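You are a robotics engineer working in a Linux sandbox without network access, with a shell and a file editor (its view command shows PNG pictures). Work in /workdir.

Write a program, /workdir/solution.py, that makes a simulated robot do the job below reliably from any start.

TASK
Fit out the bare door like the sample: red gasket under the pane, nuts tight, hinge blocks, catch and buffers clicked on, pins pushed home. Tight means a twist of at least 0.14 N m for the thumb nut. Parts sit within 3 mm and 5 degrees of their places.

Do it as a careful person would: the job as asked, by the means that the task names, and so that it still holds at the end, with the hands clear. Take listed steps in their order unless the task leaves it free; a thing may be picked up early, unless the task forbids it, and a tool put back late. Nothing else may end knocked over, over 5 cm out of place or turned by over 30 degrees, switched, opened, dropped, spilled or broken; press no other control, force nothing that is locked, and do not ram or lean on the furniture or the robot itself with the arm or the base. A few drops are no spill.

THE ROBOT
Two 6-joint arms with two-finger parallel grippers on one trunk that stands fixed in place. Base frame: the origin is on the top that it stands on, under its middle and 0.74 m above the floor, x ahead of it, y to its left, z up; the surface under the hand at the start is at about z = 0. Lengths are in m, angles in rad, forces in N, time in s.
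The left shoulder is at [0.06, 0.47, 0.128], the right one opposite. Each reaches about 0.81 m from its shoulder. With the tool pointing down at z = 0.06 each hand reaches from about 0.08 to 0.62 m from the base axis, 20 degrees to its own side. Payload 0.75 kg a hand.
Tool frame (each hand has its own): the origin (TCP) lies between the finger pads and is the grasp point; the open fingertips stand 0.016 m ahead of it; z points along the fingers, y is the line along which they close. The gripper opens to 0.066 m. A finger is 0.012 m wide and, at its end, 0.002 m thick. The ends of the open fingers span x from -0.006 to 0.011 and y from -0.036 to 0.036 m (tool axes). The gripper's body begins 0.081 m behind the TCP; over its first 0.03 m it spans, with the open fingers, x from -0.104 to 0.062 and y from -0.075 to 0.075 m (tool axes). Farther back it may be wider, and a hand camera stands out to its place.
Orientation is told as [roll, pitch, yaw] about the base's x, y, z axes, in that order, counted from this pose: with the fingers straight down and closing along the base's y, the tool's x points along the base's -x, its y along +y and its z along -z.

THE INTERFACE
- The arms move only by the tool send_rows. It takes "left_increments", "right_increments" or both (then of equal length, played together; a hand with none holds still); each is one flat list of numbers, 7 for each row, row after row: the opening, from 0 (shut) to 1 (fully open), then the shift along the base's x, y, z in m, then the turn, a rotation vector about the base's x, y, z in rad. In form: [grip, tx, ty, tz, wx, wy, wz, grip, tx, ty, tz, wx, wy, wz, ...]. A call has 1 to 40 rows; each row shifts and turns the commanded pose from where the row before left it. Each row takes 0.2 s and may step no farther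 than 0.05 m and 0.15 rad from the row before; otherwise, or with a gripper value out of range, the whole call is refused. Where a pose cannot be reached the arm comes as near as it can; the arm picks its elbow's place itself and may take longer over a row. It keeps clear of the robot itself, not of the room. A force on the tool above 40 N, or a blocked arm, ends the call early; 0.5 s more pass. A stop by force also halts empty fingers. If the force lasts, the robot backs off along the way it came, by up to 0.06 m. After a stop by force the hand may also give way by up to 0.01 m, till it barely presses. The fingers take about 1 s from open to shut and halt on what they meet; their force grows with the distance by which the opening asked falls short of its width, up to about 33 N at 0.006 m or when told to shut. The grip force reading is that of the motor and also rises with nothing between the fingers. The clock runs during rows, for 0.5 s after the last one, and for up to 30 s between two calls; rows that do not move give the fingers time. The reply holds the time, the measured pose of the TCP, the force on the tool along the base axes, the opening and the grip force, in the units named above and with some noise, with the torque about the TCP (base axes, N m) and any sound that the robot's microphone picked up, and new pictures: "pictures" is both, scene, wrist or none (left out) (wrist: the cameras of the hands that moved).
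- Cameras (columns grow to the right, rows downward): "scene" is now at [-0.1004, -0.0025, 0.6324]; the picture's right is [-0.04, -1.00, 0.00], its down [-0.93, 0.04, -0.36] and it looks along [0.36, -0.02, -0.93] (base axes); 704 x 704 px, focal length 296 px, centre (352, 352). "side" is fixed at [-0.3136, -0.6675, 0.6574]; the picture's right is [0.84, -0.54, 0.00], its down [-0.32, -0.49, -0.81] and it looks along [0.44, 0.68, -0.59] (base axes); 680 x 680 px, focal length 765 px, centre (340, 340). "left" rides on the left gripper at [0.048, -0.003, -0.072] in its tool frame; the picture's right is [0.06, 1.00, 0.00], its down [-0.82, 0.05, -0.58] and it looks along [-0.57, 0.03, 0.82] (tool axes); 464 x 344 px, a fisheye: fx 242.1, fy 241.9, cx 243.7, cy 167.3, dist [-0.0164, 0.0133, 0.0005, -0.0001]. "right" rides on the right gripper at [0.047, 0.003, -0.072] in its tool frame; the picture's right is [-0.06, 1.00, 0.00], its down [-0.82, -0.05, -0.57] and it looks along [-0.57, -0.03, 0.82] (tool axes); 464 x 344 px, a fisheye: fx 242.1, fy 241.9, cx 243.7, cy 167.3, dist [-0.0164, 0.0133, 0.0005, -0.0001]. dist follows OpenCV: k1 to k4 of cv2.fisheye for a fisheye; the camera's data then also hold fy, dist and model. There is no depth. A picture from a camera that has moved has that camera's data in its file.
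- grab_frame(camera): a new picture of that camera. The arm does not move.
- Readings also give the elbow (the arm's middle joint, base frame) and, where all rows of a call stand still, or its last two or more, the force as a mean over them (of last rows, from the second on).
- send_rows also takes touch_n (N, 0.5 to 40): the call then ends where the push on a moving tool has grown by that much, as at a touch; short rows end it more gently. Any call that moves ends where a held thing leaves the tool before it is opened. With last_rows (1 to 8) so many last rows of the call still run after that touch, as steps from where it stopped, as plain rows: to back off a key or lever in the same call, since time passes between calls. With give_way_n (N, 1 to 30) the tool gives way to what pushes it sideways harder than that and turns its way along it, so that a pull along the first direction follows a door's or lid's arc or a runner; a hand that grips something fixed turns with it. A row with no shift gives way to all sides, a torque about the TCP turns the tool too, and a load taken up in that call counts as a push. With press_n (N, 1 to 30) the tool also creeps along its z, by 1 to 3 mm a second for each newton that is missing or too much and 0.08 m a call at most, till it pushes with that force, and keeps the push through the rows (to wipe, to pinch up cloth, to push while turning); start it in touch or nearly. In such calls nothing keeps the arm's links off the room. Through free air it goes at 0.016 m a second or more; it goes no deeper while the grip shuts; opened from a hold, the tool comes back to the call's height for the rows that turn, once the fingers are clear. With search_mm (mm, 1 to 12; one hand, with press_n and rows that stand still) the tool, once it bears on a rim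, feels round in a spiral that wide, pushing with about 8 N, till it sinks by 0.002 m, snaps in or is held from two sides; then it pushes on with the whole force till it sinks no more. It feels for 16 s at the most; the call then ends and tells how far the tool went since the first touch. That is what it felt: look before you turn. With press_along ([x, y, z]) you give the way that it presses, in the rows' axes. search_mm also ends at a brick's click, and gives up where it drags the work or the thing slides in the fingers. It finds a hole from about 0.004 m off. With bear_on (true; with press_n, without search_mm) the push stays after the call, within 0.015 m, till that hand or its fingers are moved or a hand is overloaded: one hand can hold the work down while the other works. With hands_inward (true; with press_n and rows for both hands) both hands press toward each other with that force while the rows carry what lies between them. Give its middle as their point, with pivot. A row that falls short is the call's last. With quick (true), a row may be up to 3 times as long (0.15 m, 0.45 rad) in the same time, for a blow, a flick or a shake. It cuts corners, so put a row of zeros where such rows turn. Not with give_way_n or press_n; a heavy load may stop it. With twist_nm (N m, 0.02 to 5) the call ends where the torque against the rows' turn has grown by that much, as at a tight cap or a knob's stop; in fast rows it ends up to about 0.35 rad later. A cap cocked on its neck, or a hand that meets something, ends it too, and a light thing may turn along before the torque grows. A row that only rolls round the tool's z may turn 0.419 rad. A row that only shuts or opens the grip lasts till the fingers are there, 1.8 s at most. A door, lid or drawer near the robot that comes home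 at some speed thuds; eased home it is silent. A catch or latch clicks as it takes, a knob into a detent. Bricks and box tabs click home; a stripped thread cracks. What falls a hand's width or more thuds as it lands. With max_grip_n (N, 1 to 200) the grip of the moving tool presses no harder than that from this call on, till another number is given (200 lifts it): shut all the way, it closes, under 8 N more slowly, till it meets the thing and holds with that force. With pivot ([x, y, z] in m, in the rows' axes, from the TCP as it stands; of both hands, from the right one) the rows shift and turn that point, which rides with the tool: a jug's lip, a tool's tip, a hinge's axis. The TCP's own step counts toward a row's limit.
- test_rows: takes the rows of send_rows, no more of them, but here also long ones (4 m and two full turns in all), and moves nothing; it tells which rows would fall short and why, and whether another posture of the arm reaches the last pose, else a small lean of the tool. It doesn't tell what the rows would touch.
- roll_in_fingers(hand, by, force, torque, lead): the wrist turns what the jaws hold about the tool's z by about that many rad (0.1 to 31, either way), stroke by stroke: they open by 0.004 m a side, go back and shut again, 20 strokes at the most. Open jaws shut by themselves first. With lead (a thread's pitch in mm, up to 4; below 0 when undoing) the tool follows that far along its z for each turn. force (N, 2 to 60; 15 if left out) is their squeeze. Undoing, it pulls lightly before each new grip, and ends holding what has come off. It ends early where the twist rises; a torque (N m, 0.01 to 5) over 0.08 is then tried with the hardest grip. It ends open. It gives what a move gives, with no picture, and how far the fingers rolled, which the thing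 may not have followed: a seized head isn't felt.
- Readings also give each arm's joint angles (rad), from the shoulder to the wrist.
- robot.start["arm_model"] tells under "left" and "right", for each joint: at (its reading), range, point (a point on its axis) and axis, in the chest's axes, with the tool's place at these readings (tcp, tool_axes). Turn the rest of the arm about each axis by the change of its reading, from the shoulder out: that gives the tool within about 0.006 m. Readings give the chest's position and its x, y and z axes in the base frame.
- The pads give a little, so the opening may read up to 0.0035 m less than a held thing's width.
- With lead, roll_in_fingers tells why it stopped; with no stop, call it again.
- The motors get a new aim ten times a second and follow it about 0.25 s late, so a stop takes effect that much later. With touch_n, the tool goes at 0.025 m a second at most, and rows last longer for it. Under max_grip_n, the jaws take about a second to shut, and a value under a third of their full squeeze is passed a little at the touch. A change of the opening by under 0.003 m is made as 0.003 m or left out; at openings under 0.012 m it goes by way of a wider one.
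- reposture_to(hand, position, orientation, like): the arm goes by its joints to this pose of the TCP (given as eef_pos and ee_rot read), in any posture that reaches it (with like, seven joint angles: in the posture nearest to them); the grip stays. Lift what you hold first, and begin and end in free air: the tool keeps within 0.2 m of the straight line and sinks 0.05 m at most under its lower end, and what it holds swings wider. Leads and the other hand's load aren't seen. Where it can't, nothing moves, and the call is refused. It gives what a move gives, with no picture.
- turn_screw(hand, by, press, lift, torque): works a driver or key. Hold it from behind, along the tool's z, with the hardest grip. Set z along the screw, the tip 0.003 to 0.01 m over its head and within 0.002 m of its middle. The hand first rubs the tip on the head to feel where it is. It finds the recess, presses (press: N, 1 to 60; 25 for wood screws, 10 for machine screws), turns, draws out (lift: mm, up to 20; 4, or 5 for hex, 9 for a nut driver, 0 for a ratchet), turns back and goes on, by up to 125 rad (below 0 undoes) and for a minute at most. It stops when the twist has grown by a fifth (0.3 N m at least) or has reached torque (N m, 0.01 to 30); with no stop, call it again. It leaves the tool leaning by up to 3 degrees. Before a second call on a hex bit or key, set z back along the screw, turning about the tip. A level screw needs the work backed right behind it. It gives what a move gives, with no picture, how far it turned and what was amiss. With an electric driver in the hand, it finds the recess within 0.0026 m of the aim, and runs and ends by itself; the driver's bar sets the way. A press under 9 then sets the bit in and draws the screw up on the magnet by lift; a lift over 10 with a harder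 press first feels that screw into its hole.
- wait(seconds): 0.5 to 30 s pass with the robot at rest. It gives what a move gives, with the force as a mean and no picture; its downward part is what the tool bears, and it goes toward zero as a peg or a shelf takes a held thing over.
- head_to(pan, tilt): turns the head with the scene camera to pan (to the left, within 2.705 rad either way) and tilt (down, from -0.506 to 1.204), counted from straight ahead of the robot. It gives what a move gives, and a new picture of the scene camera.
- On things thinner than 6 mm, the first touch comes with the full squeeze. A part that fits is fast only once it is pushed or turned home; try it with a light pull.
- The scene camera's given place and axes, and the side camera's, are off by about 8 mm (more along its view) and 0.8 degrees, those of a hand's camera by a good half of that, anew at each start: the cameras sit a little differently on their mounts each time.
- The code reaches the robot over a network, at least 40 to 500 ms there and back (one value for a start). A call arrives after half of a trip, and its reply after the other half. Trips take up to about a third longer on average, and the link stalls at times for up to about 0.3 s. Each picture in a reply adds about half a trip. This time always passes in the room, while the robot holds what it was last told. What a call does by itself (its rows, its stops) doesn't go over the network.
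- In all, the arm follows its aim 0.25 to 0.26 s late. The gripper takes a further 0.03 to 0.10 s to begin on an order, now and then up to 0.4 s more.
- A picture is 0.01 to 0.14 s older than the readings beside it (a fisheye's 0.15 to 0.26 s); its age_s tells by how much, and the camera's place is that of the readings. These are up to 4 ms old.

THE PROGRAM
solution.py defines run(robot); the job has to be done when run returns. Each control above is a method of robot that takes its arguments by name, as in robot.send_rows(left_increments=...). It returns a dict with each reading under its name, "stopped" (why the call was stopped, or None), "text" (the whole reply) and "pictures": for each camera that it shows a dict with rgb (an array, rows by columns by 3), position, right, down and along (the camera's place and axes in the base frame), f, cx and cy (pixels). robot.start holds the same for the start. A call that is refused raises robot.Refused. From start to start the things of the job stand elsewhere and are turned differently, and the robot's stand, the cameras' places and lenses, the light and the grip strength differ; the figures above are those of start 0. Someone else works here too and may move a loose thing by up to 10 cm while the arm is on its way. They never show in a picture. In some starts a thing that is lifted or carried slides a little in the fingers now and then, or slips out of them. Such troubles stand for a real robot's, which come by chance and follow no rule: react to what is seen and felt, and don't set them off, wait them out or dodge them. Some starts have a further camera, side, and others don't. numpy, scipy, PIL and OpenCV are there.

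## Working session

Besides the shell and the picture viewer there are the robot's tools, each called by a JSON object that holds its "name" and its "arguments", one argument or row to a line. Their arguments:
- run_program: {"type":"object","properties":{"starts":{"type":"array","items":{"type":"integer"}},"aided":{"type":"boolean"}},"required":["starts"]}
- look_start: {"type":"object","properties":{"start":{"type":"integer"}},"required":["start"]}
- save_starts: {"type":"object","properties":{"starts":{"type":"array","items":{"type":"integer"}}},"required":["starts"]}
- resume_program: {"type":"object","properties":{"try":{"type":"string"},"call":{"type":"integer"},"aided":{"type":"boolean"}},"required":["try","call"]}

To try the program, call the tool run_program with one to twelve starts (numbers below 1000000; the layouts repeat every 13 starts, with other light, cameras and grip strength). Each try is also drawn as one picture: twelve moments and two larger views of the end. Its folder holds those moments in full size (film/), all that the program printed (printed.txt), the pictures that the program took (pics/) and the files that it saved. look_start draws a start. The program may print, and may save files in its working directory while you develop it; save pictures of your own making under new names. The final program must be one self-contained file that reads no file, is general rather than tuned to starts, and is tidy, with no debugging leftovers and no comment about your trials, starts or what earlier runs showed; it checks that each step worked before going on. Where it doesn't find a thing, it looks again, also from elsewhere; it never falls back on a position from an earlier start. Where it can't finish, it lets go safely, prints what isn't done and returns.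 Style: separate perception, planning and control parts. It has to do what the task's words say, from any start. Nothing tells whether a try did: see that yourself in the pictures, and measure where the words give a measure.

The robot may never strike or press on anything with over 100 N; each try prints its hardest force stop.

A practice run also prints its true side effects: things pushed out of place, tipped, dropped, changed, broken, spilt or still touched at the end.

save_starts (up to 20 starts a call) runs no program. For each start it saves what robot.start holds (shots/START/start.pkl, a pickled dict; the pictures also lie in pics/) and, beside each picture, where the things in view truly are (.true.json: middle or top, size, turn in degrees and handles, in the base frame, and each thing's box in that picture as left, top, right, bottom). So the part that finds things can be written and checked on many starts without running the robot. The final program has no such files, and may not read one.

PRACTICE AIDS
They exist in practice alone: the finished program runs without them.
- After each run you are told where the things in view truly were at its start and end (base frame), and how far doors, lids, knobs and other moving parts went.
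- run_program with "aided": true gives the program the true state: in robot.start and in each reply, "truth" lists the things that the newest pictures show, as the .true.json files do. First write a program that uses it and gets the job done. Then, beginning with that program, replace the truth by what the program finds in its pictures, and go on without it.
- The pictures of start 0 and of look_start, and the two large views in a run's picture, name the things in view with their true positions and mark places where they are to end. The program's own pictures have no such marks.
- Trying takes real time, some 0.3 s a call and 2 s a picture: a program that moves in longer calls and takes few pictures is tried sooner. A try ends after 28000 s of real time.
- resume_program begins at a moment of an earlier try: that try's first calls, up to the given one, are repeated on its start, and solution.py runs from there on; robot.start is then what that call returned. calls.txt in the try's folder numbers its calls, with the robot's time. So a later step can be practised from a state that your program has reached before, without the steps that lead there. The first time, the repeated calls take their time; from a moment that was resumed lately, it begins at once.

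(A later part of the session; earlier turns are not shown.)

```bash
cd /workdir && sed -n '/PLACE left glazing bar at (0, -31/,/TAKE right thumb/p' runs/030_start131/notes.txt | cut -c1-190 | head -70; echo; sed -n '/PLACE left gasket/,/TAKE left pane/p' runs/030_start132/notes.txt | cut -c1-190 | head -50
```

```text
[107 191s] PLACE left glazing bar at (0, -31) mm on the door
[109 196s]   door ok sur 4 share 1.00 31/31 67/67 46/46 [-1.8 -0.4  1.2 -1.5 -0.1 -1.7]
[109 196s]   held | sur 6 share 0.82 [ 0.7 -0.1 -0.2  0.5 -4.0 -3.3] | sur 0 share 0.82 [ 1.2 -0.1 -0.2  0.4 -7.3 -3.3] w 18.8
[110 198s]   door ok sur 0 share 1.00 31/31 59/59 40/40 [-0.3  0.0 -0.1 -0.8  0.2  0.5]
[110 198s]   held | sur 2 share 0.81 [ 0.4 -0.0 -0.1  0.2  2.0  0.1] | sur 0 share 0.81 [ 0.8 -0.0 -0.0  0.3  6.3  0.1] w 18.8
[112 200s]     dip 5.1: 1.05 [ 0.0  0.5  2.3] F [ 0.3 -1.2  1.8]
[113 201s]     dip 5.1: 0.20 [ 0.5  0.4  1.3] F [-1.2  1.1  7.0]
[113 201s]   enter [ 0.0  0.0] at [ 0.5 -0.3 17.8] tilt [-1.9  2.5 -0.5] F [-1.2  1.1  7.0]
[114 202s]   door ok sur 1 share 0.99 31/32 59/59 41/41 [ 0.3  0.1 -0.2  0.7  1.2  0.8]
[114 202s]   held | sur 23 share 0.80 [ -0.2  -0.2   0.1   1.9  20.3 -16.6] | sur 7 share 0.80 [ -0.0  -0.3   0.3   1.0  58.1 -17.8] w 18.8
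[116 204s]     dip 5.1: 0.79 [-0.5  0.8  2.9] F [ 0.4  1.5  1.9]
[117 206s]     dip 5.1: 0.41 [-0.2  0.5  0.8] F [-1.5 -0.1  6.1]
[118 207s]     dip 5.1: 0.28 [ 0.2  0.3 -0.6] F [-0.8  1.9 10.8]
[118 207s]   enter [ 0.0  0.0] at [ 0.3 -0.1 15.9] tilt [ 0.1  5.6 -0.2] F [-0.8  1.9 10.8]
[119 208s]   lower [-0.1 -0.9 15.1] F [-2.1  2.3 10.9]
[119 208s] TROUBLE it does not go down
[121 210s]   held | sur 12 share 0.50 [-0.8 -0.2  0.2  2.0 11.8 -3.3] | sur 14 share 0.74 [ -0.9  -0.4  -1.4  -1.1 182.7 -25.1] w 18.6
[123 210s] PLACE left glazing bar at (0, -31) mm on the door
[126 212s]   door ok sur 1 share 0.87 14/32 68/69 47/47 [-0.3 -0.3 -0.0  0.1 -1.0 -0.9]
[126 212s]   held | sur 12 share 0.50 [-0.8 -0.2  0.2  1.8 12.1 -2.9] | sur 13 share 0.73 [ -0.9  -0.3  -1.5  -1.1 179.4 -24.3] w 18.6
[127 214s]   door ok sur 0 share 0.99 31/32 59/59 40/40 [-0.1  0.2  0.1 -1.5 -0.7  0.2]
[127 214s]   held | sur 11 share 0.50 [-0.8 -0.2  0.2  1.7 11.4 -0.3] | sur 13 share 0.74 [ -0.9  -0.4  -1.6  -1.1 185.5 -23.8] w 18.6
[129 216s]     dip 5.1: 0.93 [ 0.4  0.5  3.0] F [ 0.1 -0.4  2.0]
[130 217s]     dip 5.1: 0.81 [-0.1  0.4 -1.1] F [-0.1 -0.3  4.5]
[130 217s]   enter [ 0.0  0.0] at [  0.3   0.2  15.4] tilt [-4.1 -3.3  2.6] F [-0.1 -0.3  4.5]
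[131 218s]   lower [ 0.3 -0.0 14.9] F [-1.0  1.4 11.0]
[131 218s] TROUBLE it does not go down
[133 220s]   held | sur 12 share 0.47 [-0.9 -0.1  0.2  1.2  8.5  7.4] | sur 13 share 0.72 [ -1.2  -0.3  -2.2  -2.0 227.2 -22.8] w 18.6
[139 227s]     dip 3.0: 1.48 [-0.3  0.9 -0.7] F [ 1.1 -0.5  4.2]
[142 230s] TAKE left glazing bar [123.2 331.7  -0.0]
[146 233s]   tilt sur 1 share 1.00 148/148 11/11 28/28 11/11 148/148 28/28 | sur 0 share 1.00 148/148 11/11 28/28 11/11 148/148 28/28 [-0.7 -0.2 -2.4 -2.9 16.9 -6.4]
[146 233s]   locate glazing bar mat sur 1 share 1.00 148/148 11/11 28/28 11/11 148/148 28/28 [ 0.2 -0.4  0.0  0.0  0.0 -6.0]
[147 233s]   grasp turn 180 lean 0.0 at 0 0 crowd 0.00 1
[148 236s]   tilt sur 2 share 0.99 146/146 3/5 148/148 28/28 | sur 0 share 0.99 146/146 3/5 148/148 28/28 [ 1.1  0.5 -0.2 10.4 14.8 -1.0]
[148 236s]   locate glazing bar mat sur 3 share 1.00 146/146 4/5 148/148 28/28 [-0.8  0.8  0.0  0.0  0.0 -0.6]
[150 239s]     descend -1.2 F [-0.9  0.0  2.2]
[151 240s]   pinch w 18.8
[151 240s]   gripped w 18.8 miss [  0.2  -1.2   1.4  -5.6  -8.4 -10.8] F [ 0.3 -1.7  3.6]
[152 242s]   held | sur 0 share 1.01 [-0.0 -0.3 -0.0 -1.1  1.1 -9.2] | sur 0 share 1.00 [-0.2 -0.3 -0.1 -1.1  0.5 -9.2] w 18.8
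[153 242s] PLACE left glazing bar at (0, -31) mm on the door
[155 246s]   door ok sur 0 share 1.00 35/35 60/60 39/39 [ 0.3 -0.1  0.1 -0.2 -1.5  0.7]
[155 246s]   held | sur 1 share 0.99 [-0.1 -0.1  0.2 -0.5 -3.7  1.3] | sur 0 share 0.95 [-0.0 -0.0  0.6 -0.9 -5.8  1.5] w 18.8
[156 248s]   door ok sur 2 share 0.98 34/35 49/49 34/35 [ 0.0  0.5  0.1  0.2 -0.2  1.2]
[156 248s]   held | sur 0 share 0.98 [ 0.0 -0.0 -0.0 -0.2 -1.4  0.7] | sur 0 share 0.97 [-0.5 -0.0 -0.5 -0.3 -4.5  0.9] w 18.8
[158 250s]     dip 4.6: 1.38 [ 0.4  1.5  0.4] F [-0.5  1.1  0.1]
[159 251s]     dip 4.6: 0.86 [ 0.2  0.2 -3.5] F [ 0.7 -0.4  1.8]
[159 251s]   enter [ 0.0  0.0] at [ 0.2 -0.1 13.0] tilt [-4.6 -3.1 -3.1] F [ 0.7 -0.4  1.8]
[160 252s]   lower [ 0.2 -0.1  7.1] F [-0.4  0.8  1.6]
[161 253s]   lower [ 0.1 -0.6 -0.1] F [ 0.9  0.8  3.0]
[163 257s]   door ok sur 0 share 1.00 46/46 61/61 39/39 [ 0.7 -0.2  0.0  0.0  0.3  0.1]
[163 257s]   SEATED sur 0 share 1.00 148/148 28/28 148/148 27/28 [-0.3  0.4 -0.3 -6.1  3.6  2.4]
[164 263s] TAKE right thumb nut [  28.0 -307.5    0.0]

[52 133s] PLACE left gasket at (0, 0) mm on the door
[54 139s]   door ok sur 0 share 0.90 6/16 43/44 51/51 [-0.1  0.2  0.2  0.2 -0.6  0.4]
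[54 139s]   held | sur 3 share 1.01 [-0.3 -0.1  0.2 -3.7 -3.0  2.0] | sur 0 share 1.00 [ -0.7  -0.0   0.0 -29.7 -12.1   1.5] w 4.7
[55 142s]   door ok sur 0 share 0.99 16/17 38/38 41/41 [-0.2 -0.0  0.0 -0.1 -0.5 -0.9]
[55 142s]   held | sur 2 share 1.00 [-0.2 -0.1  0.1 -2.6 -4.1  0.1] | sur 0 share 1.00 [ -0.6  -0.0  -0.2 -24.1 -12.5  -0.5] w 4.7
[58 147s]     dip 6.4: 0.64 [ 1.0 -0.6  2.7] F [-2.8  8.2  3.8]
[59 149s]     dip 6.4: 0.80 [ 0.7 -0.9 -2.4] F [-2.3  7.8  4.3]
[59 149s]   enter [ 0.0  0.0] at [-1.0 -0.4  3.1] tilt [-8.4 -4.5 -1.1] F [-2.3  7.8  4.3]
[60 150s]   lower [-1.0 -0.4  3.1] F [ 2.1 -3.9  6.9]
[62 154s]   door ok sur 0 share 1.00 29/29 41/41 51/51 [-0.1 -0.2  0.2  1.3  0.6 -0.1]
[62 154s]   SEATED sur 5 share 0.98 65/65 46/48 8/8 [  1.7   0.3   1.7   1.3 -53.9  -0.8]
[63 158s]   door ok sur 0 share 1.01 14/14 97/96 66/66 [ 0.8  0.2  0.2  0.1 -0.1  1.0]
[63 158s]   SEATED sur 5 share 0.98 43/45 33/34 60/60 [  1.8   0.9   0.8   6.7 -54.3   1.5]
[63 158s] TROUBLE it does not lie in its place
[63 158s] TAKE left gasket [ 185.8   15.4    2.8]
[65 161s]   tilt sur 1 share 0.98 66/66 7/10 66/66 30/30 | sur 0 share 1.00 66/66 8/8 66/66 30/30 [-0.2 -0.1  2.6  2.1 -7.9  1.7]
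[65 161s]   locate gasket steel PROPPED sur 0 share 1.00 66/66 8/8 63/63 30/30 [-0.0  0.0  0.0  0.0  0.0 -0.0]
[66 161s]   grasp turn 0 lean 0.0 at 0 -23 crowd 0.00 1
[67 165s]   tilt sur 0 share 0.95 38/41 59/62 13/13 | sur 0 share 0.96 38/41 60/62 13/13 [ 0.9 -0.1  0.2 10.7  4.5  1.8]
[67 165s]   locate gasket steel PROPPED sur 0 share 0.96 39/41 58/60 13/13 [ 0.0 -0.0  0.0 -0.0  0.0 -0.1]
[69 168s]     descend 12.8 F [ 0.7  0.4  2.2]
[70 170s]     descend 6.3 F [ 0.1  0.5  1.7]
[71 172s]     descend 0.0 F [ 0.3  0.9  1.6]
[72 173s]   pinch w 4.7
[72 173s]   gripped w 4.7 miss [ 1.1 -0.2  0.2 -0.8  0.8  5.8] F [-0.2  0.7  4.3]
[73 175s]   held | sur 0 share 0.99 [-0.3  0.1 -0.0 -2.2 -7.9  0.6] | sur 0 share 0.99 [-0.4  0.1  0.0 -3.2 -8.0  0.6] w 4.7
[74 175s] PLACE left gasket at (0, 0) mm on the door
[76 178s]   door ok sur 1 share 1.00 1/1 60/60 43/43 [-0.3  0.2 -0.0  0.4  1.9  2.0]
[76 178s]   held | sur 1 share 0.99 [ 0.1 -0.1  0.0 -1.3  3.1 -3.1] | sur 0 share 0.98 [ 0.8 -0.0 -0.4 -1.2  6.9 -2.4] w 4.7
[77 181s]   door ok sur 1 share 1.00 17/17 45/45 36/36 [-0.1 -0.3  0.1  0.6  0.8 -0.7]
[77 181s]   held | sur 0 share 0.98 [ 0.0 -0.0  0.0 -0.5  2.2  1.9] | sur 0 share 0.98 [ 0.2  0.0  0.0 -3.6  4.1  2.3] w 4.7
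[79 185s]     dip 6.4: 1.12 [ 0.3  0.1 -1.6] F [-0.4  0.0  2.0]
[79 185s]   enter [ 0.0  0.0] at [ 0.0  0.4  3.9] tilt [ 2.6 -0.2 -1.4] F [-0.4  0.0  2.0]
[80 186s]   lower [ 0.3  0.3  1.1] F [ 0.3  0.3  9.1]
[81 188s]   lower [ 0.3  0.3  1.1] F [-0.4  4.3  9.1]
[83 192s]   door ok sur 1 share 1.00 28/28 56/56 40/40 [ 0.2  0.0  0.2  1.5  1.3 -1.1]
[83 192s]   SEATED sur 1 share 0.99 50/50 1/1 63/64 12/12 [ 0.3  0.7 -0.7 19.2 10.5  5.4]
[83 192s] TAKE left pane [ 268.0  257.8   16.0]
```

```bash
cd /workdir && wc -l src/*.py && cat src/65_fitter.py
```

```text
   226 src/10_base.py
   294 src/20_view.py
   124 src/30_calib.py
   188 src/35_parts.py
   266 src/40_plan.py
   313 src/50_control.py
   173 src/60_skills.py
   578 src/65_fitter.py
   136 src/70_job.py
  2298 total


# ======================================================================================================
# Control: handling the parts
# ======================================================================================================

class Lost(Trouble):
    """A part is not where it should be. If it has strayed, `part` tells about where to look for it."""

    def __init__(self, message, part=None):
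        super().__init__(message)
        self.part = part


class Handler:
    """Picks parts up, watches them in the hand and sets them down."""

    # Offsets, along and across, at which a part is tried on its guides, one after the other.
    TRIALS = [(0, 0)] * 3 + [(radius * np.cos(angle), radius * np.sin(angle))
                             for radius, count in ((0.0011, 6), (0.002, 7))
                             for angle in 2 * np.pi * 0.43 * np.arange(count)]
    DEPTH = 0.0035      # a part that gets so far below the top of its guides has gone in

    def __init__(self, rig, lookout):
        self.rig, self.lookout, self.calibration = rig, lookout, rig.calibration
        self.stand = lookout.bench.stand
        self.failed = []        # tool poses at which no part came into the hand
        self.origin = None      # the held part as it lay on level ground

    def close_in(self, arm, part):
        """Bring the open hand over a part, following it if it is moved. Gives the part and the grasp."""
        kind = part.kind
        for _ in range(4):
            arm.opening, place = FULL_OPENING, part.pose[:3, 3]
            plan = plan_grasp(arm, self.stand, part, self.failed, height=0.11)
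            view = arm.look(*plan[1]) if plan else None
            part = view and self.lookout.recognise(arm, view, part)
            if not part:
                view, part = self.lookout.look_for(arm, kind, place)
            if not part:
                raise Lost(f"the {kind.name} is not where it was seen")
            plan = plan_grasp(arm, self.stand, part, self.failed, view)
            if not plan:
                raise Trouble(f"the {kind.name} is out of the {arm.side} hand's reach")
            grasp, route = plan
            note('  grasp turn %.0f lean %.1f at %.0f %.0f crowd %.2f' % (np.degrees(grasp.turn), grasp.lean, grasp.along * 1e3, grasp.across * 1e3, crowding(view, self.calibration.door, part, grasp)), len(route))  #DEV
            arm.opening, goal = grasp.opening, part.pose @ grasp.tool
            self.failed.append(goal)
            above = hover(goal, goal[2, 3] + max(kind.size[2] - kind.tips + 0.012, 0.025))
            found = self.lookout.locate(arm, arm.look(*route, above), part)
            if found:
                return found, grasp
        raise Lost(f"the {kind.name} cannot be made out")

    def take(self, arm, part):
        self.rig.other(arm).park()
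        self.rig.robot.tag = 'take ' + part.kind.name; note('TAKE', arm.side, part.kind.name, part.pose[:3, 3] * 1e3)  #DEV
        part, grasp = self.close_in(arm, part)
        kind, goal = part.kind, raised(part.pose @ grasp.tool, arm.overhang)
        arm.aim(goal, FINGERTIPS, (0.018 if part.astray else 0.005) * UP)
        if not (arm.descend(FINGERTIPS, goal) and self.pinch(arm, grasp)):
            raise Lost(f"the fingers do not get round the {kind.name}", part)
        note('  gripped w %.1f' % (arm.width * 1e3), 'miss', arm.miss(goal) * 1e3, 'F', arm.force)  #DEV
        planned = inverse(replace(grasp, skew=0).tool)
        arm.held = nudged(planned, gap(planned, inverse(arm.pose) @ part.pose) * [1, 0, 1, 0, 1, 0])
        if kind.round:
            arm.held = arm.held @ flat(0, 0, 0, grasp.turn)
        if not self.origin or not (part.astray or (kind in SHEETS and not grasp.final)):
            self.origin = replace(part, pose=arm.pose @ arm.held)
        arm.grasp = grasp
        self.lookout.bench.forget(part)
        view = arm.look(*arm.rising(), step=0.02)
        self.check_hold(arm, view, doubt=10 if part.astray else 4)
        self.failed.pop()

    @staticmethod
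    def pinch(arm, grasp):
        """Shut the fingers; again and a little higher if they catch something under a flat part as well."""
        for _ in range(3):
            arm.grip(0)
            note('  pinch w %.1f' % (arm.width * 1e3))  #DEV
            if grasp.kind not in SHEETS or arm.width < grasp.width + 0.001:
                return True
            arm.grip(grasp.opening)
            arm.steer(FINGERTIPS, raised(arm.pose, 0.002))
        return False

    def check_hold(self, arm, view, doubt=1):
        """See that the part is still in the hand, and how it lies there."""
        def fit(slide, tilt, reaches):
            along_pads = np.abs(arm.held[:3, :3].T)
            spread = np.r_[along_pads @ [slide, 0.0002 * doubt, slide],
                           along_pads @ [tilt if kind is GASKET else 0.005, 0.005 if kind is NUT else tilt, 0.005 * doubt]]
            return fit_pose(view, kind, lying, spread, reaches)

        kind, lying = arm.grasp.kind, arm.pose @ arm.held
        still, slid = fit(0.00025 * doubt, 0.005 * doubt, (4, 3, 2)), fit(0.004, 0.15, (14, 7, 4, 2))
        note('  held', *('| %s %s' % (' '.join(fs(f).split(' ', 4)[:4]), f.values * 1e3 if f else '') for f in (still, slid)), 'w %.1f' % (arm.width * 1e3))  #DEV
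        if arm.width < min(0.6 * arm.grasp.width, arm.grasp.width - 0.004):
            arm.grasp = None
            raise Lost(f"the {kind.name} has left the hand", Part(kind, flat(*lying[:2, 3], 0, yaw_of(lying)), "mat"))
        margin = 0.08
        if on_door(self.calibration.door, lying[:3, 3], 0.03):  # shadows there mislead, and it is as pale as the catch
            margin = np.inf if kind is CATCH else 0.3
        if slid and slid.share > 0.8 and (not still or still.surprise > 25 or slid.share > still.share + margin):
            note('  SLID')  #DEV
            arm.held = arm.held @ nudged(np.eye(4), slid.values)
        elif still and still.share > 0.8:
            arm.held = arm.held @ nudged(np.eye(4), still.values)

    def goal(self, arm, pose):
        """The tool's pose that has the held part at a pose in the door's frame."""
        return self.calibration.door @ pose @ inverse(arm.held)

    def short_of(self, arm, pose):
        """The held part's place in the frame of its seat."""
        return (inverse(self.calibration.door @ pose) @ arm.pose @ arm.held)[:3, 3]

    def present(self, arm, seat, short):
        """Bring the part to a shift short of its seat, looking at the door and at the part. Gives the seat's pose."""
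        self.rig.robot.tag = 'place ' + seat.kind.name; note('PLACE', arm.side, seat)  #DEV
        for _ in range(3):
            plan = plan_seating(arm, self.stand, self.calibration.door, seat, arm.held)
            if not plan:
                raise Trouble(f"the {arm.side} hand cannot get there")
            pose = seat.pose(plan[0])
            near = pose @ frame(short)
            if self.glance(arm, *plan[1][:-1], hover(self.goal(arm, near))) and self.glance(arm, self.goal(arm, near)):
                return pose
            self.lookout.find_door(arm)
        raise Trouble("the door cannot be made out")

    def glance(self, arm, *goals):
        view = arm.look(*goals, step=0.03 if len(goals) > 1 else 0.015)
        seen = self.lookout.see_door(arm, view)
        self.check_hold(arm, view)
        return seen

    def enter(self, arm, seat, pose):
        """Lower the part onto its guides, trying beside the spot until it goes in."""
        depth = min(0.45 * seat.entry, self.DEPTH)
        for number, trial in enumerate(self.TRIALS):
            if number % 5 == 1:
                self.calibration.doubt(self.calibration.DOOR, 0.001, 0.01)
                self.glance(arm, self.goal(arm, raised(pose, seat.entry + 0.01)))
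            if number == 2 and seat.kind not in (GASKET, PANE):
                self.feel_guides(arm, seat, pose)
            foot, rim = arm.held[:3, 3], self.goal(arm, pose @ frame((*trial, seat.entry)))
            if number < 3 or number % 5 == 1:
                arm.aim(rim, foot, 0.003 * UP)
            else:
                arm.steer(foot, raised(rim, 0.003))
            entered = arm.sink(foot, raised(rim, -depth))
            note('  enter', np.array(trial) * 1e3, 'at', self.short_of(arm, pose) * 1e3, 'tilt', arm.miss(rim)[3:] * 1e3, 'F', arm.force)  #DEV
            if entered:
                return
        raise Trouble("it does not go in")

    def feel_guides(self, arm, seat, pose):
        """Set the part down on top of its guides, well beside the spot, to learn how low it truly hangs."""
        foot = arm.held[:3, 3]
        top = self.goal(arm, frame((0, -0.0045 * np.sign(seat.place[1] + 1e-6), seat.entry)) @ pose)
        arm.move(raised(arm.pose, 0.012), step=0.006)
        arm.aim(top, foot, 0.008 * UP)
        if not arm.sink(foot, raised(top, -0.005)):
            error = self.short_of(arm, pose)[2] + 0.0005 - seat.entry
            note('  FELT error %.1f' % (error * 1e3))  #DEV
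            arm.held = arm.held @ frame((0, 0, -error))
        arm.move(raised(arm.pose, 0.006), step=0.006)

    def lower(self, arm, pose):
        """Lower the part until it rests."""
        for _ in range(8):
            height = self.short_of(arm, pose)[2]
            arm.move(self.goal(arm, raised(pose, max(height - 0.007, -0.002))), step=0.003)
            note('  lower', self.short_of(arm, pose) * 1e3, 'F', arm.force)  #DEV
            now = self.short_of(arm, pose)[2]
            if now < 0 or arm.force[2] > 18 or (height - now < 0.001 and (height < 0.004 or arm.force[2] > 8)):
                break
        if arm.force[2] > 18:
            arm.press(5)

    @staticmethod
    def release(arm, spare=0.008):
        opening, arm.grasp = arm.grasp.width + spare, None
        arm.grip(opening)

    def look_over(self, arm, seat):
        """Bring the empty hand to above a seat, and look down at the door."""
        here, door = arm.pose, self.calibration.door
        route = [raised(here, 0.02)] * int(here[2, 3] < 0.07) + [arm.lifted(0.09)]
        if length(apply(door, seat.place)[:2] - here[:2, 3]) > 0.06:
            plan = plan_seating(arm, self.stand, door, seat, inverse(Grasp(seat.kind).tool))
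            if not plan:
                raise Trouble(f"the {arm.side} hand cannot get there")
            arm.move(*plan[1])
            route = [arm.lifted(0.09)]
        return self.lookout.look_at_door(arm, *route, step=0.012)

    def pass_on(self, arm, taker):
        """Lay the part on the pane for the taker. Gives it as it lies there."""
        kind, plan = arm.grasp.kind, plan_passing(arm, taker, self.stand, self.calibration.door)
        if not plan:
            self.failed.append(self.origin.pose @ arm.grasp.tool)
            raise Trouble(f"the {arm.side} hand cannot lay it on the pane")
        self.lower(arm, self.present(arm, plan[0], (0, 0, 0.026)))
        lying = arm.pose @ arm.held
        self.release(arm, 0.01)
        arm.move(*arm.rising(), step=0.012)
        return Part(kind, flat(*lying[:2, 3], 0, yaw_of(lying)) @ kind.lying_on("green"), "green")

    def put_back(self, arm):
        """Lay the part down where it was taken from. Gives it as it lies there."""
        goal = self.origin.pose @ inverse(arm.held)
        route = plan_route(arm, self.stand, goal, arm.opening)
        if route:
            arm.move(*route, hover(goal, goal[2, 3] + 0.015))
            arm.aim(goal, FINGERTIPS, 0.005 * UP)
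        else:
            goal = raised(arm.pose, -(arm.pose @ arm.held)[2, 3])
        arm.sink(FINGERTIPS, raised(goal, 0.001))
        self.release(arm)
        arm.move(*arm.rising(), step=0.012)
        return self.origin


# ======================================================================================================
# Control: fitting the parts
#
# Each way of fitting has two steps: put, which leaves the held part on its seat, and finish, which makes
# it fast and checks it, and may be repeated.
# ======================================================================================================

class Laying(Handler):
    """The gasket, the pane and the glazing bars."""

    def put(self, arm, seat):
        pose = self.present(arm, seat, (0, 0, max(seat.entry + 0.007, STUD_Z + 0.006 - seat.place[2])))
        self.calibration.window_open = False
        self.enter(arm, seat, pose)
        self.lower(arm, pose)
        along, _, height = self.short_of(arm, pose)
        if height > (0.008 if abs(along) < 0.0016 else 0.0012):     # it may have slid off onto a guide
            raise Trouble("it does not go down")
        self.release(arm)

    @staticmethod
    def beds(kind, twist):
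        """Whether a part that is seen this far off its seat lies flat between its guides."""
        play = 0.0027 if kind is BAR else 0.0017
        higher_end = twist[2] + abs(twist[4]) * kind.size[0] / 2
        return higher_end < 0.0022 and np.all(np.abs(twist) < [play, play, 0.0045, 0.08, 0.07, 0.05])

    def finish(self, arm, seat):
        view = self.look_over(arm, seat)
        for again in (False, True):
            if again:
                view = self.lookout.look_at_door(arm, self.lookout.over_door(arm, 0, 0.03, 0.1, -0.7))
            pose = self.calibration.door @ seat.pose()
            fit = fit_pose(view, seat.kind, pose, [0.002, 0.002, 0.002, 0.03, 0.03, 0.03], (8, 4, 2))
            note('  SEATED', fs(fit), fit.values * 1e3 if fit else '')  #DEV
            if fit and fit.share > 0.55 and fit.gaps <= 1 and self.beds(seat.kind, fit.values):
                return
        pose = pose @ nudged(np.eye(4), fit.values if fit else np.zeros(6))
        raise Lost("it does not lie in its place", Part(seat.kind, pose, "steel", propped=True))


class Clicking(Handler):
    """The hinge blocks, the catch and the buffers."""

    def snaps(self, arm, forces):
        """Press down, harder each time, until a snap is heard."""
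        for force in forces:
            if self.rig.heard("snap"):
                break
            arm.press(force)
            note('  press', force, 'z %.1f' % (1e3 * arm.pose[2, 3]), 'F', arm.force)  #DEV
        arm.press(1)
        return self.rig.heard("snap")

    def put(self, arm, seat):
        pose = self.present(arm, seat, (0, 0, 0.018))
        self.rig.sounds.clear()
        self.enter(arm, seat, pose)
        self.snaps(arm, (15, 21))
        note('  relaxed', self.short_of(arm, pose) * 1e3, 'F', arm.force)  #DEV
        self.release(arm, 0.007)

    def finish(self, arm, seat):
        """If it has not snapped on yet, press it from above with shut fingers."""
        self.look_over(arm, seat)
        if not self.rig.heard("snap"):
< truncated lines 304-307 >
...         arm.move(raised(goal, 0.015), step=0.012)
            snapped = arm.touch(raised(goal, 0.002)) and self.snaps(arm, (21, 27, 33))
            note('  pressed from above', snapped, arm.miss(goal) * 1e3)  #DEV
            arm.move(*arm.rising(), step=0.015)
            if not snapped:
                raise Lost("it does not snap on", Part(seat.kind, self.calibration.door @ seat.pose(), "steel"))


class Screwing(Handler):
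    """The thumb nuts. Twists are counted beyond the drag of the wrist and of the thread."""

    TIGHT, AMPLE = 0.14, 0.2    # N m; weak fingers slip before the twist is ample, and then try several times
    TURNS = 6                   # about as many lie between the thread's start and the glazing bar
    OPENING, DEPTH, MOST_LIFT = 0.034, 0.0054, 0.005

    def __init__(self, rig, lookout):
        super().__init__(rig, lookout)
        self.stroke = None      # the least and the greatest roll of the wrist
        self.turned, self.drags, self.twists, self.stiff = 0.0, [0.07], [], False
        self.lift = 0.0         # how much higher the fingers are held since they have met the glazing bar

    def put(self, arm, seat):
        self.present(arm, seat, (0, 0, 0.02))
        self.stroke = first, last = plan_stroke(arm, self.stand)
        note('  stroke %.2f %.2f' % (first, last))  #DEV
        if last - first < 1.5:
            raise Trouble("there is no room to turn it")
        arm.roll_to(min(first + 2.6, last), still=1)
        arm.find_axis(first)
        pose = seat.pose(yaw_of(inverse(self.calibration.door) @ arm.pose @ arm.held))
        self.glance(arm, self.goal(arm, raised(pose, 0.02)))
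        self.enter(arm, seat, pose)
        if self.short_of(arm, pose)[2] > 0.0058 and arm.force[2] < 5:
            arm.steer(arm.held[:3, 3], self.goal(arm, raised(pose, 0.004)))
        arm.ease_off()
        arm.grasp, self.turned, self.twists, self.stiff = None, 0.0, [], False

    @property
    def tight(self):
        best = max(self.twists, default=0)
        return best > self.AMPLE or len(self.twists) >= (3 if best > 1.2 * self.TIGHT else 5)

    def finish(self, arm, seat):
        """Run the nut down its stud, stroke by stroke, and tighten it."""
        def say(text): note('  ', text, (inverse(self.calibration.door @ seat.pose()) @ arm.pose @ frame((0, 0, TIP)))[:3, 3] * 1e3 - [0, 0, arm.overhang * 1e3], 'lean', arm.pose[:2, 2] * 1e3, 'roll %.2f' % arm.roll, 'F', arm.force, 'Tz %.3f' % arm.torque[2], 'w %.1f' % (arm.width * 1e3))  #DEV
        say('rests')  #DEV
        if not self.grips(arm) and self.height(arm, seat) is None:
            raise Lost("it is not on its stud", Part(NUT, self.calibration.door @ seat.pose(), "steel"))
        first, last = self.stroke
        for _ in range(int(2 * np.pi * (self.TURNS + 2) / (last - first)) + 9):
            if self.tight:
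                break
            if not self.grips(arm):
                self.grip_anew(arm, seat, first)
                say('regripped')  #DEV
            if not (self.stiff or self.grips_bar(arm)):
                self.stiff = bool(arm.roll_to(last, 0.2, twist_nm=0.1)["stopped"])
                say('stopped' if self.stiff else 'turned')  #DEV
                self.drags += [arm.torque[2]] * (not self.stiff)
            twist = self.tighten(arm) if self.stiff and arm.roll < last - 0.5 else None
            self.turned += arm.roll - first
            self.judge(arm, twist)
            self.let_go(arm, seat)
        else:
            raise Trouble("it does not get tight")
        height = self.height(arm, seat)
        note('  SEATED turns %.2f' % (self.turned / 2 / np.pi), 'twists', np.array(self.twists) * 1e3)  #DEV
        if self.turned < 2 * np.pi * (self.TURNS - 0.7) and (height is None or height > 0.0025):
            self.twists = []
            raise Trouble("it jams before it is down")
        if max(self.twists) < self.TIGHT:
            print(f"The {seat} slips in the fingers at {max(self.twists):.2f} N m.")

    @staticmethod
    def grips(arm):
        return arm.opening == 0 and arm.width > 0.6 * NUT.size[0]

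    @staticmethod
    def grips_bar(arm):
        """Whether the fingers stand wider than they do round the nut alone, which dents their pads."""
        return arm.width > NUT.size[0] - 0.0003

    def height(self, arm, seat):
        """Look from above how high the nut stands over the glazing bar. None if it is not on its stud."""
        arm.opening = self.OPENING
        view = self.look_over(arm, seat)
        for again in (False, True):
            if again:
                view = self.lookout.look_at_door(arm, hover(arm.pose @ flat(0.015, 0), 0.11))
            pose = raised(self.calibration.door @ seat.pose(), 0.002)
            fit = fit_pose(view, NUT, pose, [3e-4, 3e-4, 0.004, 0.005, 0.005, 0], (8, 4, 2))
            note('  nut height', fs(fit), fit.values * 1e3 + [0, 0, 2, 0, 0, 0] if fit else '')  #DEV
            if fit and fit.share > 0.5:
                return 0.002 + fit.values[2]
        return None

    def tips_over_bar(self, arm, seat, height, point):
        """The upright pose that has a point of the tool on the stud's axis, at a height over the glazing bar."""
        place = apply(self.calibration.door, seat.place) + UP * (height + self.lift + arm.overhang)
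        return hand_pose(*place, yaw_of(arm.pose @ FINGERS_DOWN)) @ frame(-point)

    def let_go(self, arm, seat):
        """Open the fingers and lift them well off the glazing bar; first off the nut if they have slipped from it."""
        arm.ease_off()
        if not self.grips(arm):
            arm.move(raised(arm.pose, 0.02), step=0.008)
        arm.grip(self.OPENING)
        rise = arm.miss(self.tips_over_bar(arm, seat, 0.011, TIP * UP))[2]
        if rise > 0.003:
            arm.steer(TIP * UP, raised(arm.pose, rise))

    def grip_anew(self, arm, seat, roll):
        """Roll back, and shut the fingers round the nut again, wherever the door has crept.

        To spin it, it is taken on the wrist's axis; to tighten it, deep in the middle of the pads."""
        self.calibration.doubt(self.calibration.DOOR, 0.001, 0.01)
        if not self.lookout.see_door(arm, arm.view(arm.roll_to(roll, still=2, pictures="wrist"))):
            self.look_over(arm, seat)
        point, height = (FINGERTIPS, 0.005) if self.stiff else (TIP * UP, 0.0065)
        goal = self.tips_over_bar(arm, seat, height, point)
        miss = arm.miss(goal, point)
        lean = miss[3:5] - arm.fine_turns(miss[:3], miss[5], point)[1]
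        if length(lean) > 0.03 or length(miss[:2]) > 0.006 or miss[2] < -0.02:
            arm.move(raised(arm.pose, max(0.018 + miss[2], 0)), step=0.008)
            arm.aim(goal, point, 0.018 * UP)
            arm.steer(point, raised(goal, 0.016))
        for _ in range(4):
            miss = arm.miss(goal, point)
            note('    centre', miss * 1e3)  #DEV
            if length(miss[:2]) < 0.0009 and abs(miss[2]) < 0.0025:
                break
            arm.steer(point, raised(goal, -miss[2] * (abs(miss[2]) < 0.0025)))
        arm.grip(0)
        if not self.grips(arm):
            raise Trouble("the fingers miss it")

    def tighten(self, arm):
        """Turn on in small steps, until the twist is ample or the fingers have slipped over one of the nut's edges."""
        felt, twist = [], 0.0
        while len(felt) < 17 and twist < self.AMPLE and arm.roll < 2.95 and self.grips(arm):
            arm.roll_to(arm.roll + 0.04, still=1)
            felt.append(arm.torque[2] - np.median(self.drags))
            twist = max(twist, np.sum(felt[-3:]) / 3)
        note('   felt', np.round(np.array(felt) * 1e2).astype(int), 'twist %.3f' % twist, 'drag %.3f' % np.median(self.drags), 'w %.1f' % (arm.width * 1e3))  #DEV
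        return twist

    def judge(self, arm, twist):
        """Count a twist as the nut's, unless the fingers have met the glazing bar; so they have if it comes early."""
        hard, early = twist is not None and twist > 0.09, self.turned < 2 * np.pi * (self.TURNS - 0.15)
        if self.grips_bar(arm) or (hard and early and self.lift < self.MOST_LIFT):
            self.stiff, self.lift = bool(self.twists), min(self.lift + 0.003, self.MOST_LIFT)
            note('  LIFT %.0f' % (self.lift * 1e3))  #DEV
        elif hard:
            self.twists.append(twist)
        elif twist is not None and self.grips(arm) and not self.twists:
            self.stiff = False


class Pinning(Handler):
    """The hinge pins. The other hand holds the loose door down while a pin is pushed."""

    def __init__(self, rig, lookout):
        super().__init__(rig, lookout)
        self.shortfall = 0.0    # how far the pin has still to go
        self.trials = cycle(self.TRIALS[2:])

    @staticmethod
    def bears(arm):
        return arm.pose[2, 3] < 0.07 and arm.force[2] > 10

    def hold_door(self, arm, seat):
        """Press the door down by its other hinge block, unless the hand does so already."""
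        for force in (18, 15, 12):
            if self.bears(arm):
                break
            door = self.calibration.door
            plan = plan_hold(arm, self.stand, door, seat)
            if not plan:
                break
            arm.opening = 0
            self.lookout.see_door(arm, arm.look(*plan[1], raised(plan[0], 0.02)))
            goal = raised(self.calibration.door @ inverse(door) @ plan[0], arm.overhang)
            arm.move(raised(goal, 0.005), step=0.008)
            arm.press(force, rows=12, bear_on=True)
            note('  helper miss', arm.miss(goal) * 1e3, 'F', arm.force, 'joints', arm.joints)  #DEV
        if not self.bears(arm):
            raise Trouble("no hand can hold the door down")

    def free_door(self, arm):
        """Lift the hand off the door. If the door comes along, the fingers have snagged and are stood upright first."""
        if self.bears(arm):
            arm.press(1)
            resting = arm.pose
            arm.move(raised(resting @ frame((0, 0, -0.02)), 0.01), step=0.012, still=2)
            note('  lifted F', arm.force)  #DEV
            if arm.force[2] < -6:
                arm.move(resting, step=0.012)
                self.rig.other(arm).park()
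                upright = hand_pose(*apply(resting, FINGERTIPS), yaw_of(resting @ FINGERS_DOWN)) @ frame(-FINGERTIPS)
                arm.move(raised(upright, 0.006), raised(upright, 0.025), step=0.012)
        arm.park()

    def shove(self, arm, along, forces, distance):
        """Push along a line with one force after the other, until the hand has gone the distance or is barred."""
        start, back, steered = arm.pose, arm.STILL, arm.STILL
        for number, force in enumerate(forces):
            arm.press(force, along, 10, back)
            steered, miss = steered + back, arm.miss(start, FINGERTIPS)
            gone = -miss[:3] @ along
            back = np.r_[miss[:3] + gone * along, 0, 0, miss[5]]
            note('  shove', force, 'gone %.1f' % (1e3 * gone), miss[:3] * -1e3, 'F', arm.force, 'helper', self.rig.other(arm).force, 'turn', miss[3:] * -1e3)  #DEV
            if gone > distance or (number and gone < 0.0015):
                break
        arm.press(1, along, aside=-steered)

    def put(self, arm, seat):
        """Find the hole with the pin's tip, and push the pin in as far as the fingers let it."""
        pose = self.present(arm, seat, (-seat.entry - 0.006, 0, 0))
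        for trial in ((0, 0), next(self.trials), next(self.trials)):
            self.hold_door(self.rig.other(arm), seat)
            self.glance(arm, arm.pose)
            tip, along = apply(arm.held, (PIN_TIP, 0, PIN.size[2] / 2)), (self.calibration.door @ pose)[:3, 0]
            rim = self.goal(arm, pose @ frame((-seat.entry, *trial)))
            arm.aim(rim, tip, -0.004 * along)
            for depth in (-0.002, -0.001, 0.004):
                arm.steer(tip, frame(depth * along) @ rim)
                note('  pin at', depth * 1e3, -arm.miss(rim, tip) @ np.kron(np.eye(2), (self.calibration.door @ pose)[:3, :3]) * 1e3, 'F', arm.force)  #DEV
            self.shove(arm, along, (7, 9, 11, 13, 14, 15), 0.017 + arm.miss(rim, tip)[:3] @ along)
            self.calibration.doubt(self.calibration.DOOR, 0.003, 0.02)
            seen = self.glance(arm, arm.pose)
            self.shortfall = -self.short_of(arm, pose)[0]
            note('  pin short', self.short_of(arm, pose) * 1e3, seen)  #DEV
            if self.shortfall < seat.entry - (0.009 if seen else 0.016):
                self.release(arm)
                return
            arm.move(self.goal(arm, pose @ flat(-seat.entry - 0.007, 0)), step=0.004)
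        self.free_door(self.rig.other(arm))     # the pin may have turned in the fingers, so it is taken anew
        raise Lost("it does not go in", self.pass_on(arm, arm))

    def finish(self, arm, seat):
        """Push the pin home, harder each time, until it is seen to be there."""
        for forces in ((9, 13), (12, 15), (15, 18)):
            self.push(arm, seat, forces)
            self.shortfall = self.measure(arm, seat)
            if self.shortfall < 0.002:
                return
        raise Trouble("it does not go home")

    def push(self, arm, seat, forces):
        """Push the pin from behind its head with shut fingers. The hand stays low, under the other one."""
        def behind():
            pose = self.calibration.door @ seat.pose() @ flat(-0.036 - self.shortfall, 0, arm.overhang)
            return pose @ Grasp(PIN).tool

        helper, along = self.rig.other(arm), (self.calibration.door @ seat.pose())[:3, 0]
        arm.move(raised(arm.pose, 0.018), step=0.009)
        arm.opening = 0
        arm.move(*[hover(behind())] * (not self.bears(helper)), raised(behind(), 0.018), step=0.02)
        self.hold_door(helper, seat)
        arm.aim(behind(), FINGERTIPS, 0.005 * UP)
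        arm.steer(FINGERTIPS, behind())
        note('  behind', arm.miss(behind()) * 1e3, 'F', arm.force)  #DEV
        self.shove(arm, along, forces, self.shortfall + 0.01)
        back = frame(-0.005 * along) @ arm.pose
        arm.move(back, raised(back, 0.02), step=0.008)
        self.free_door(helper)

    def measure(self, arm, seat):
        """How far the pin has still to go."""
        self.look_over(arm, seat)
        arm.opening = FULL_OPENING
        for again in (False, True):
            if again:
                self.lookout.find_door(arm)
            plan = plan_pin_view(arm, self.stand, self.calibration.door, seat)
            if not plan:
                raise Trouble("it cannot be looked at")
            view = self.lookout.look_at_door(arm, *plan[1], plan[0])
            shortfall = pin_shortfall(view, self.calibration.door @ seat.pose())
            note('  SEATED shortfall %.1f' % (shortfall * 1e3 if shortfall is not None else np.nan))  #DEV
            if shortfall is not None:
                return shortfall
        raise Lost("it is not in its block", Part(PIN, self.calibration.door @ seat.pose(), "steel"))
```

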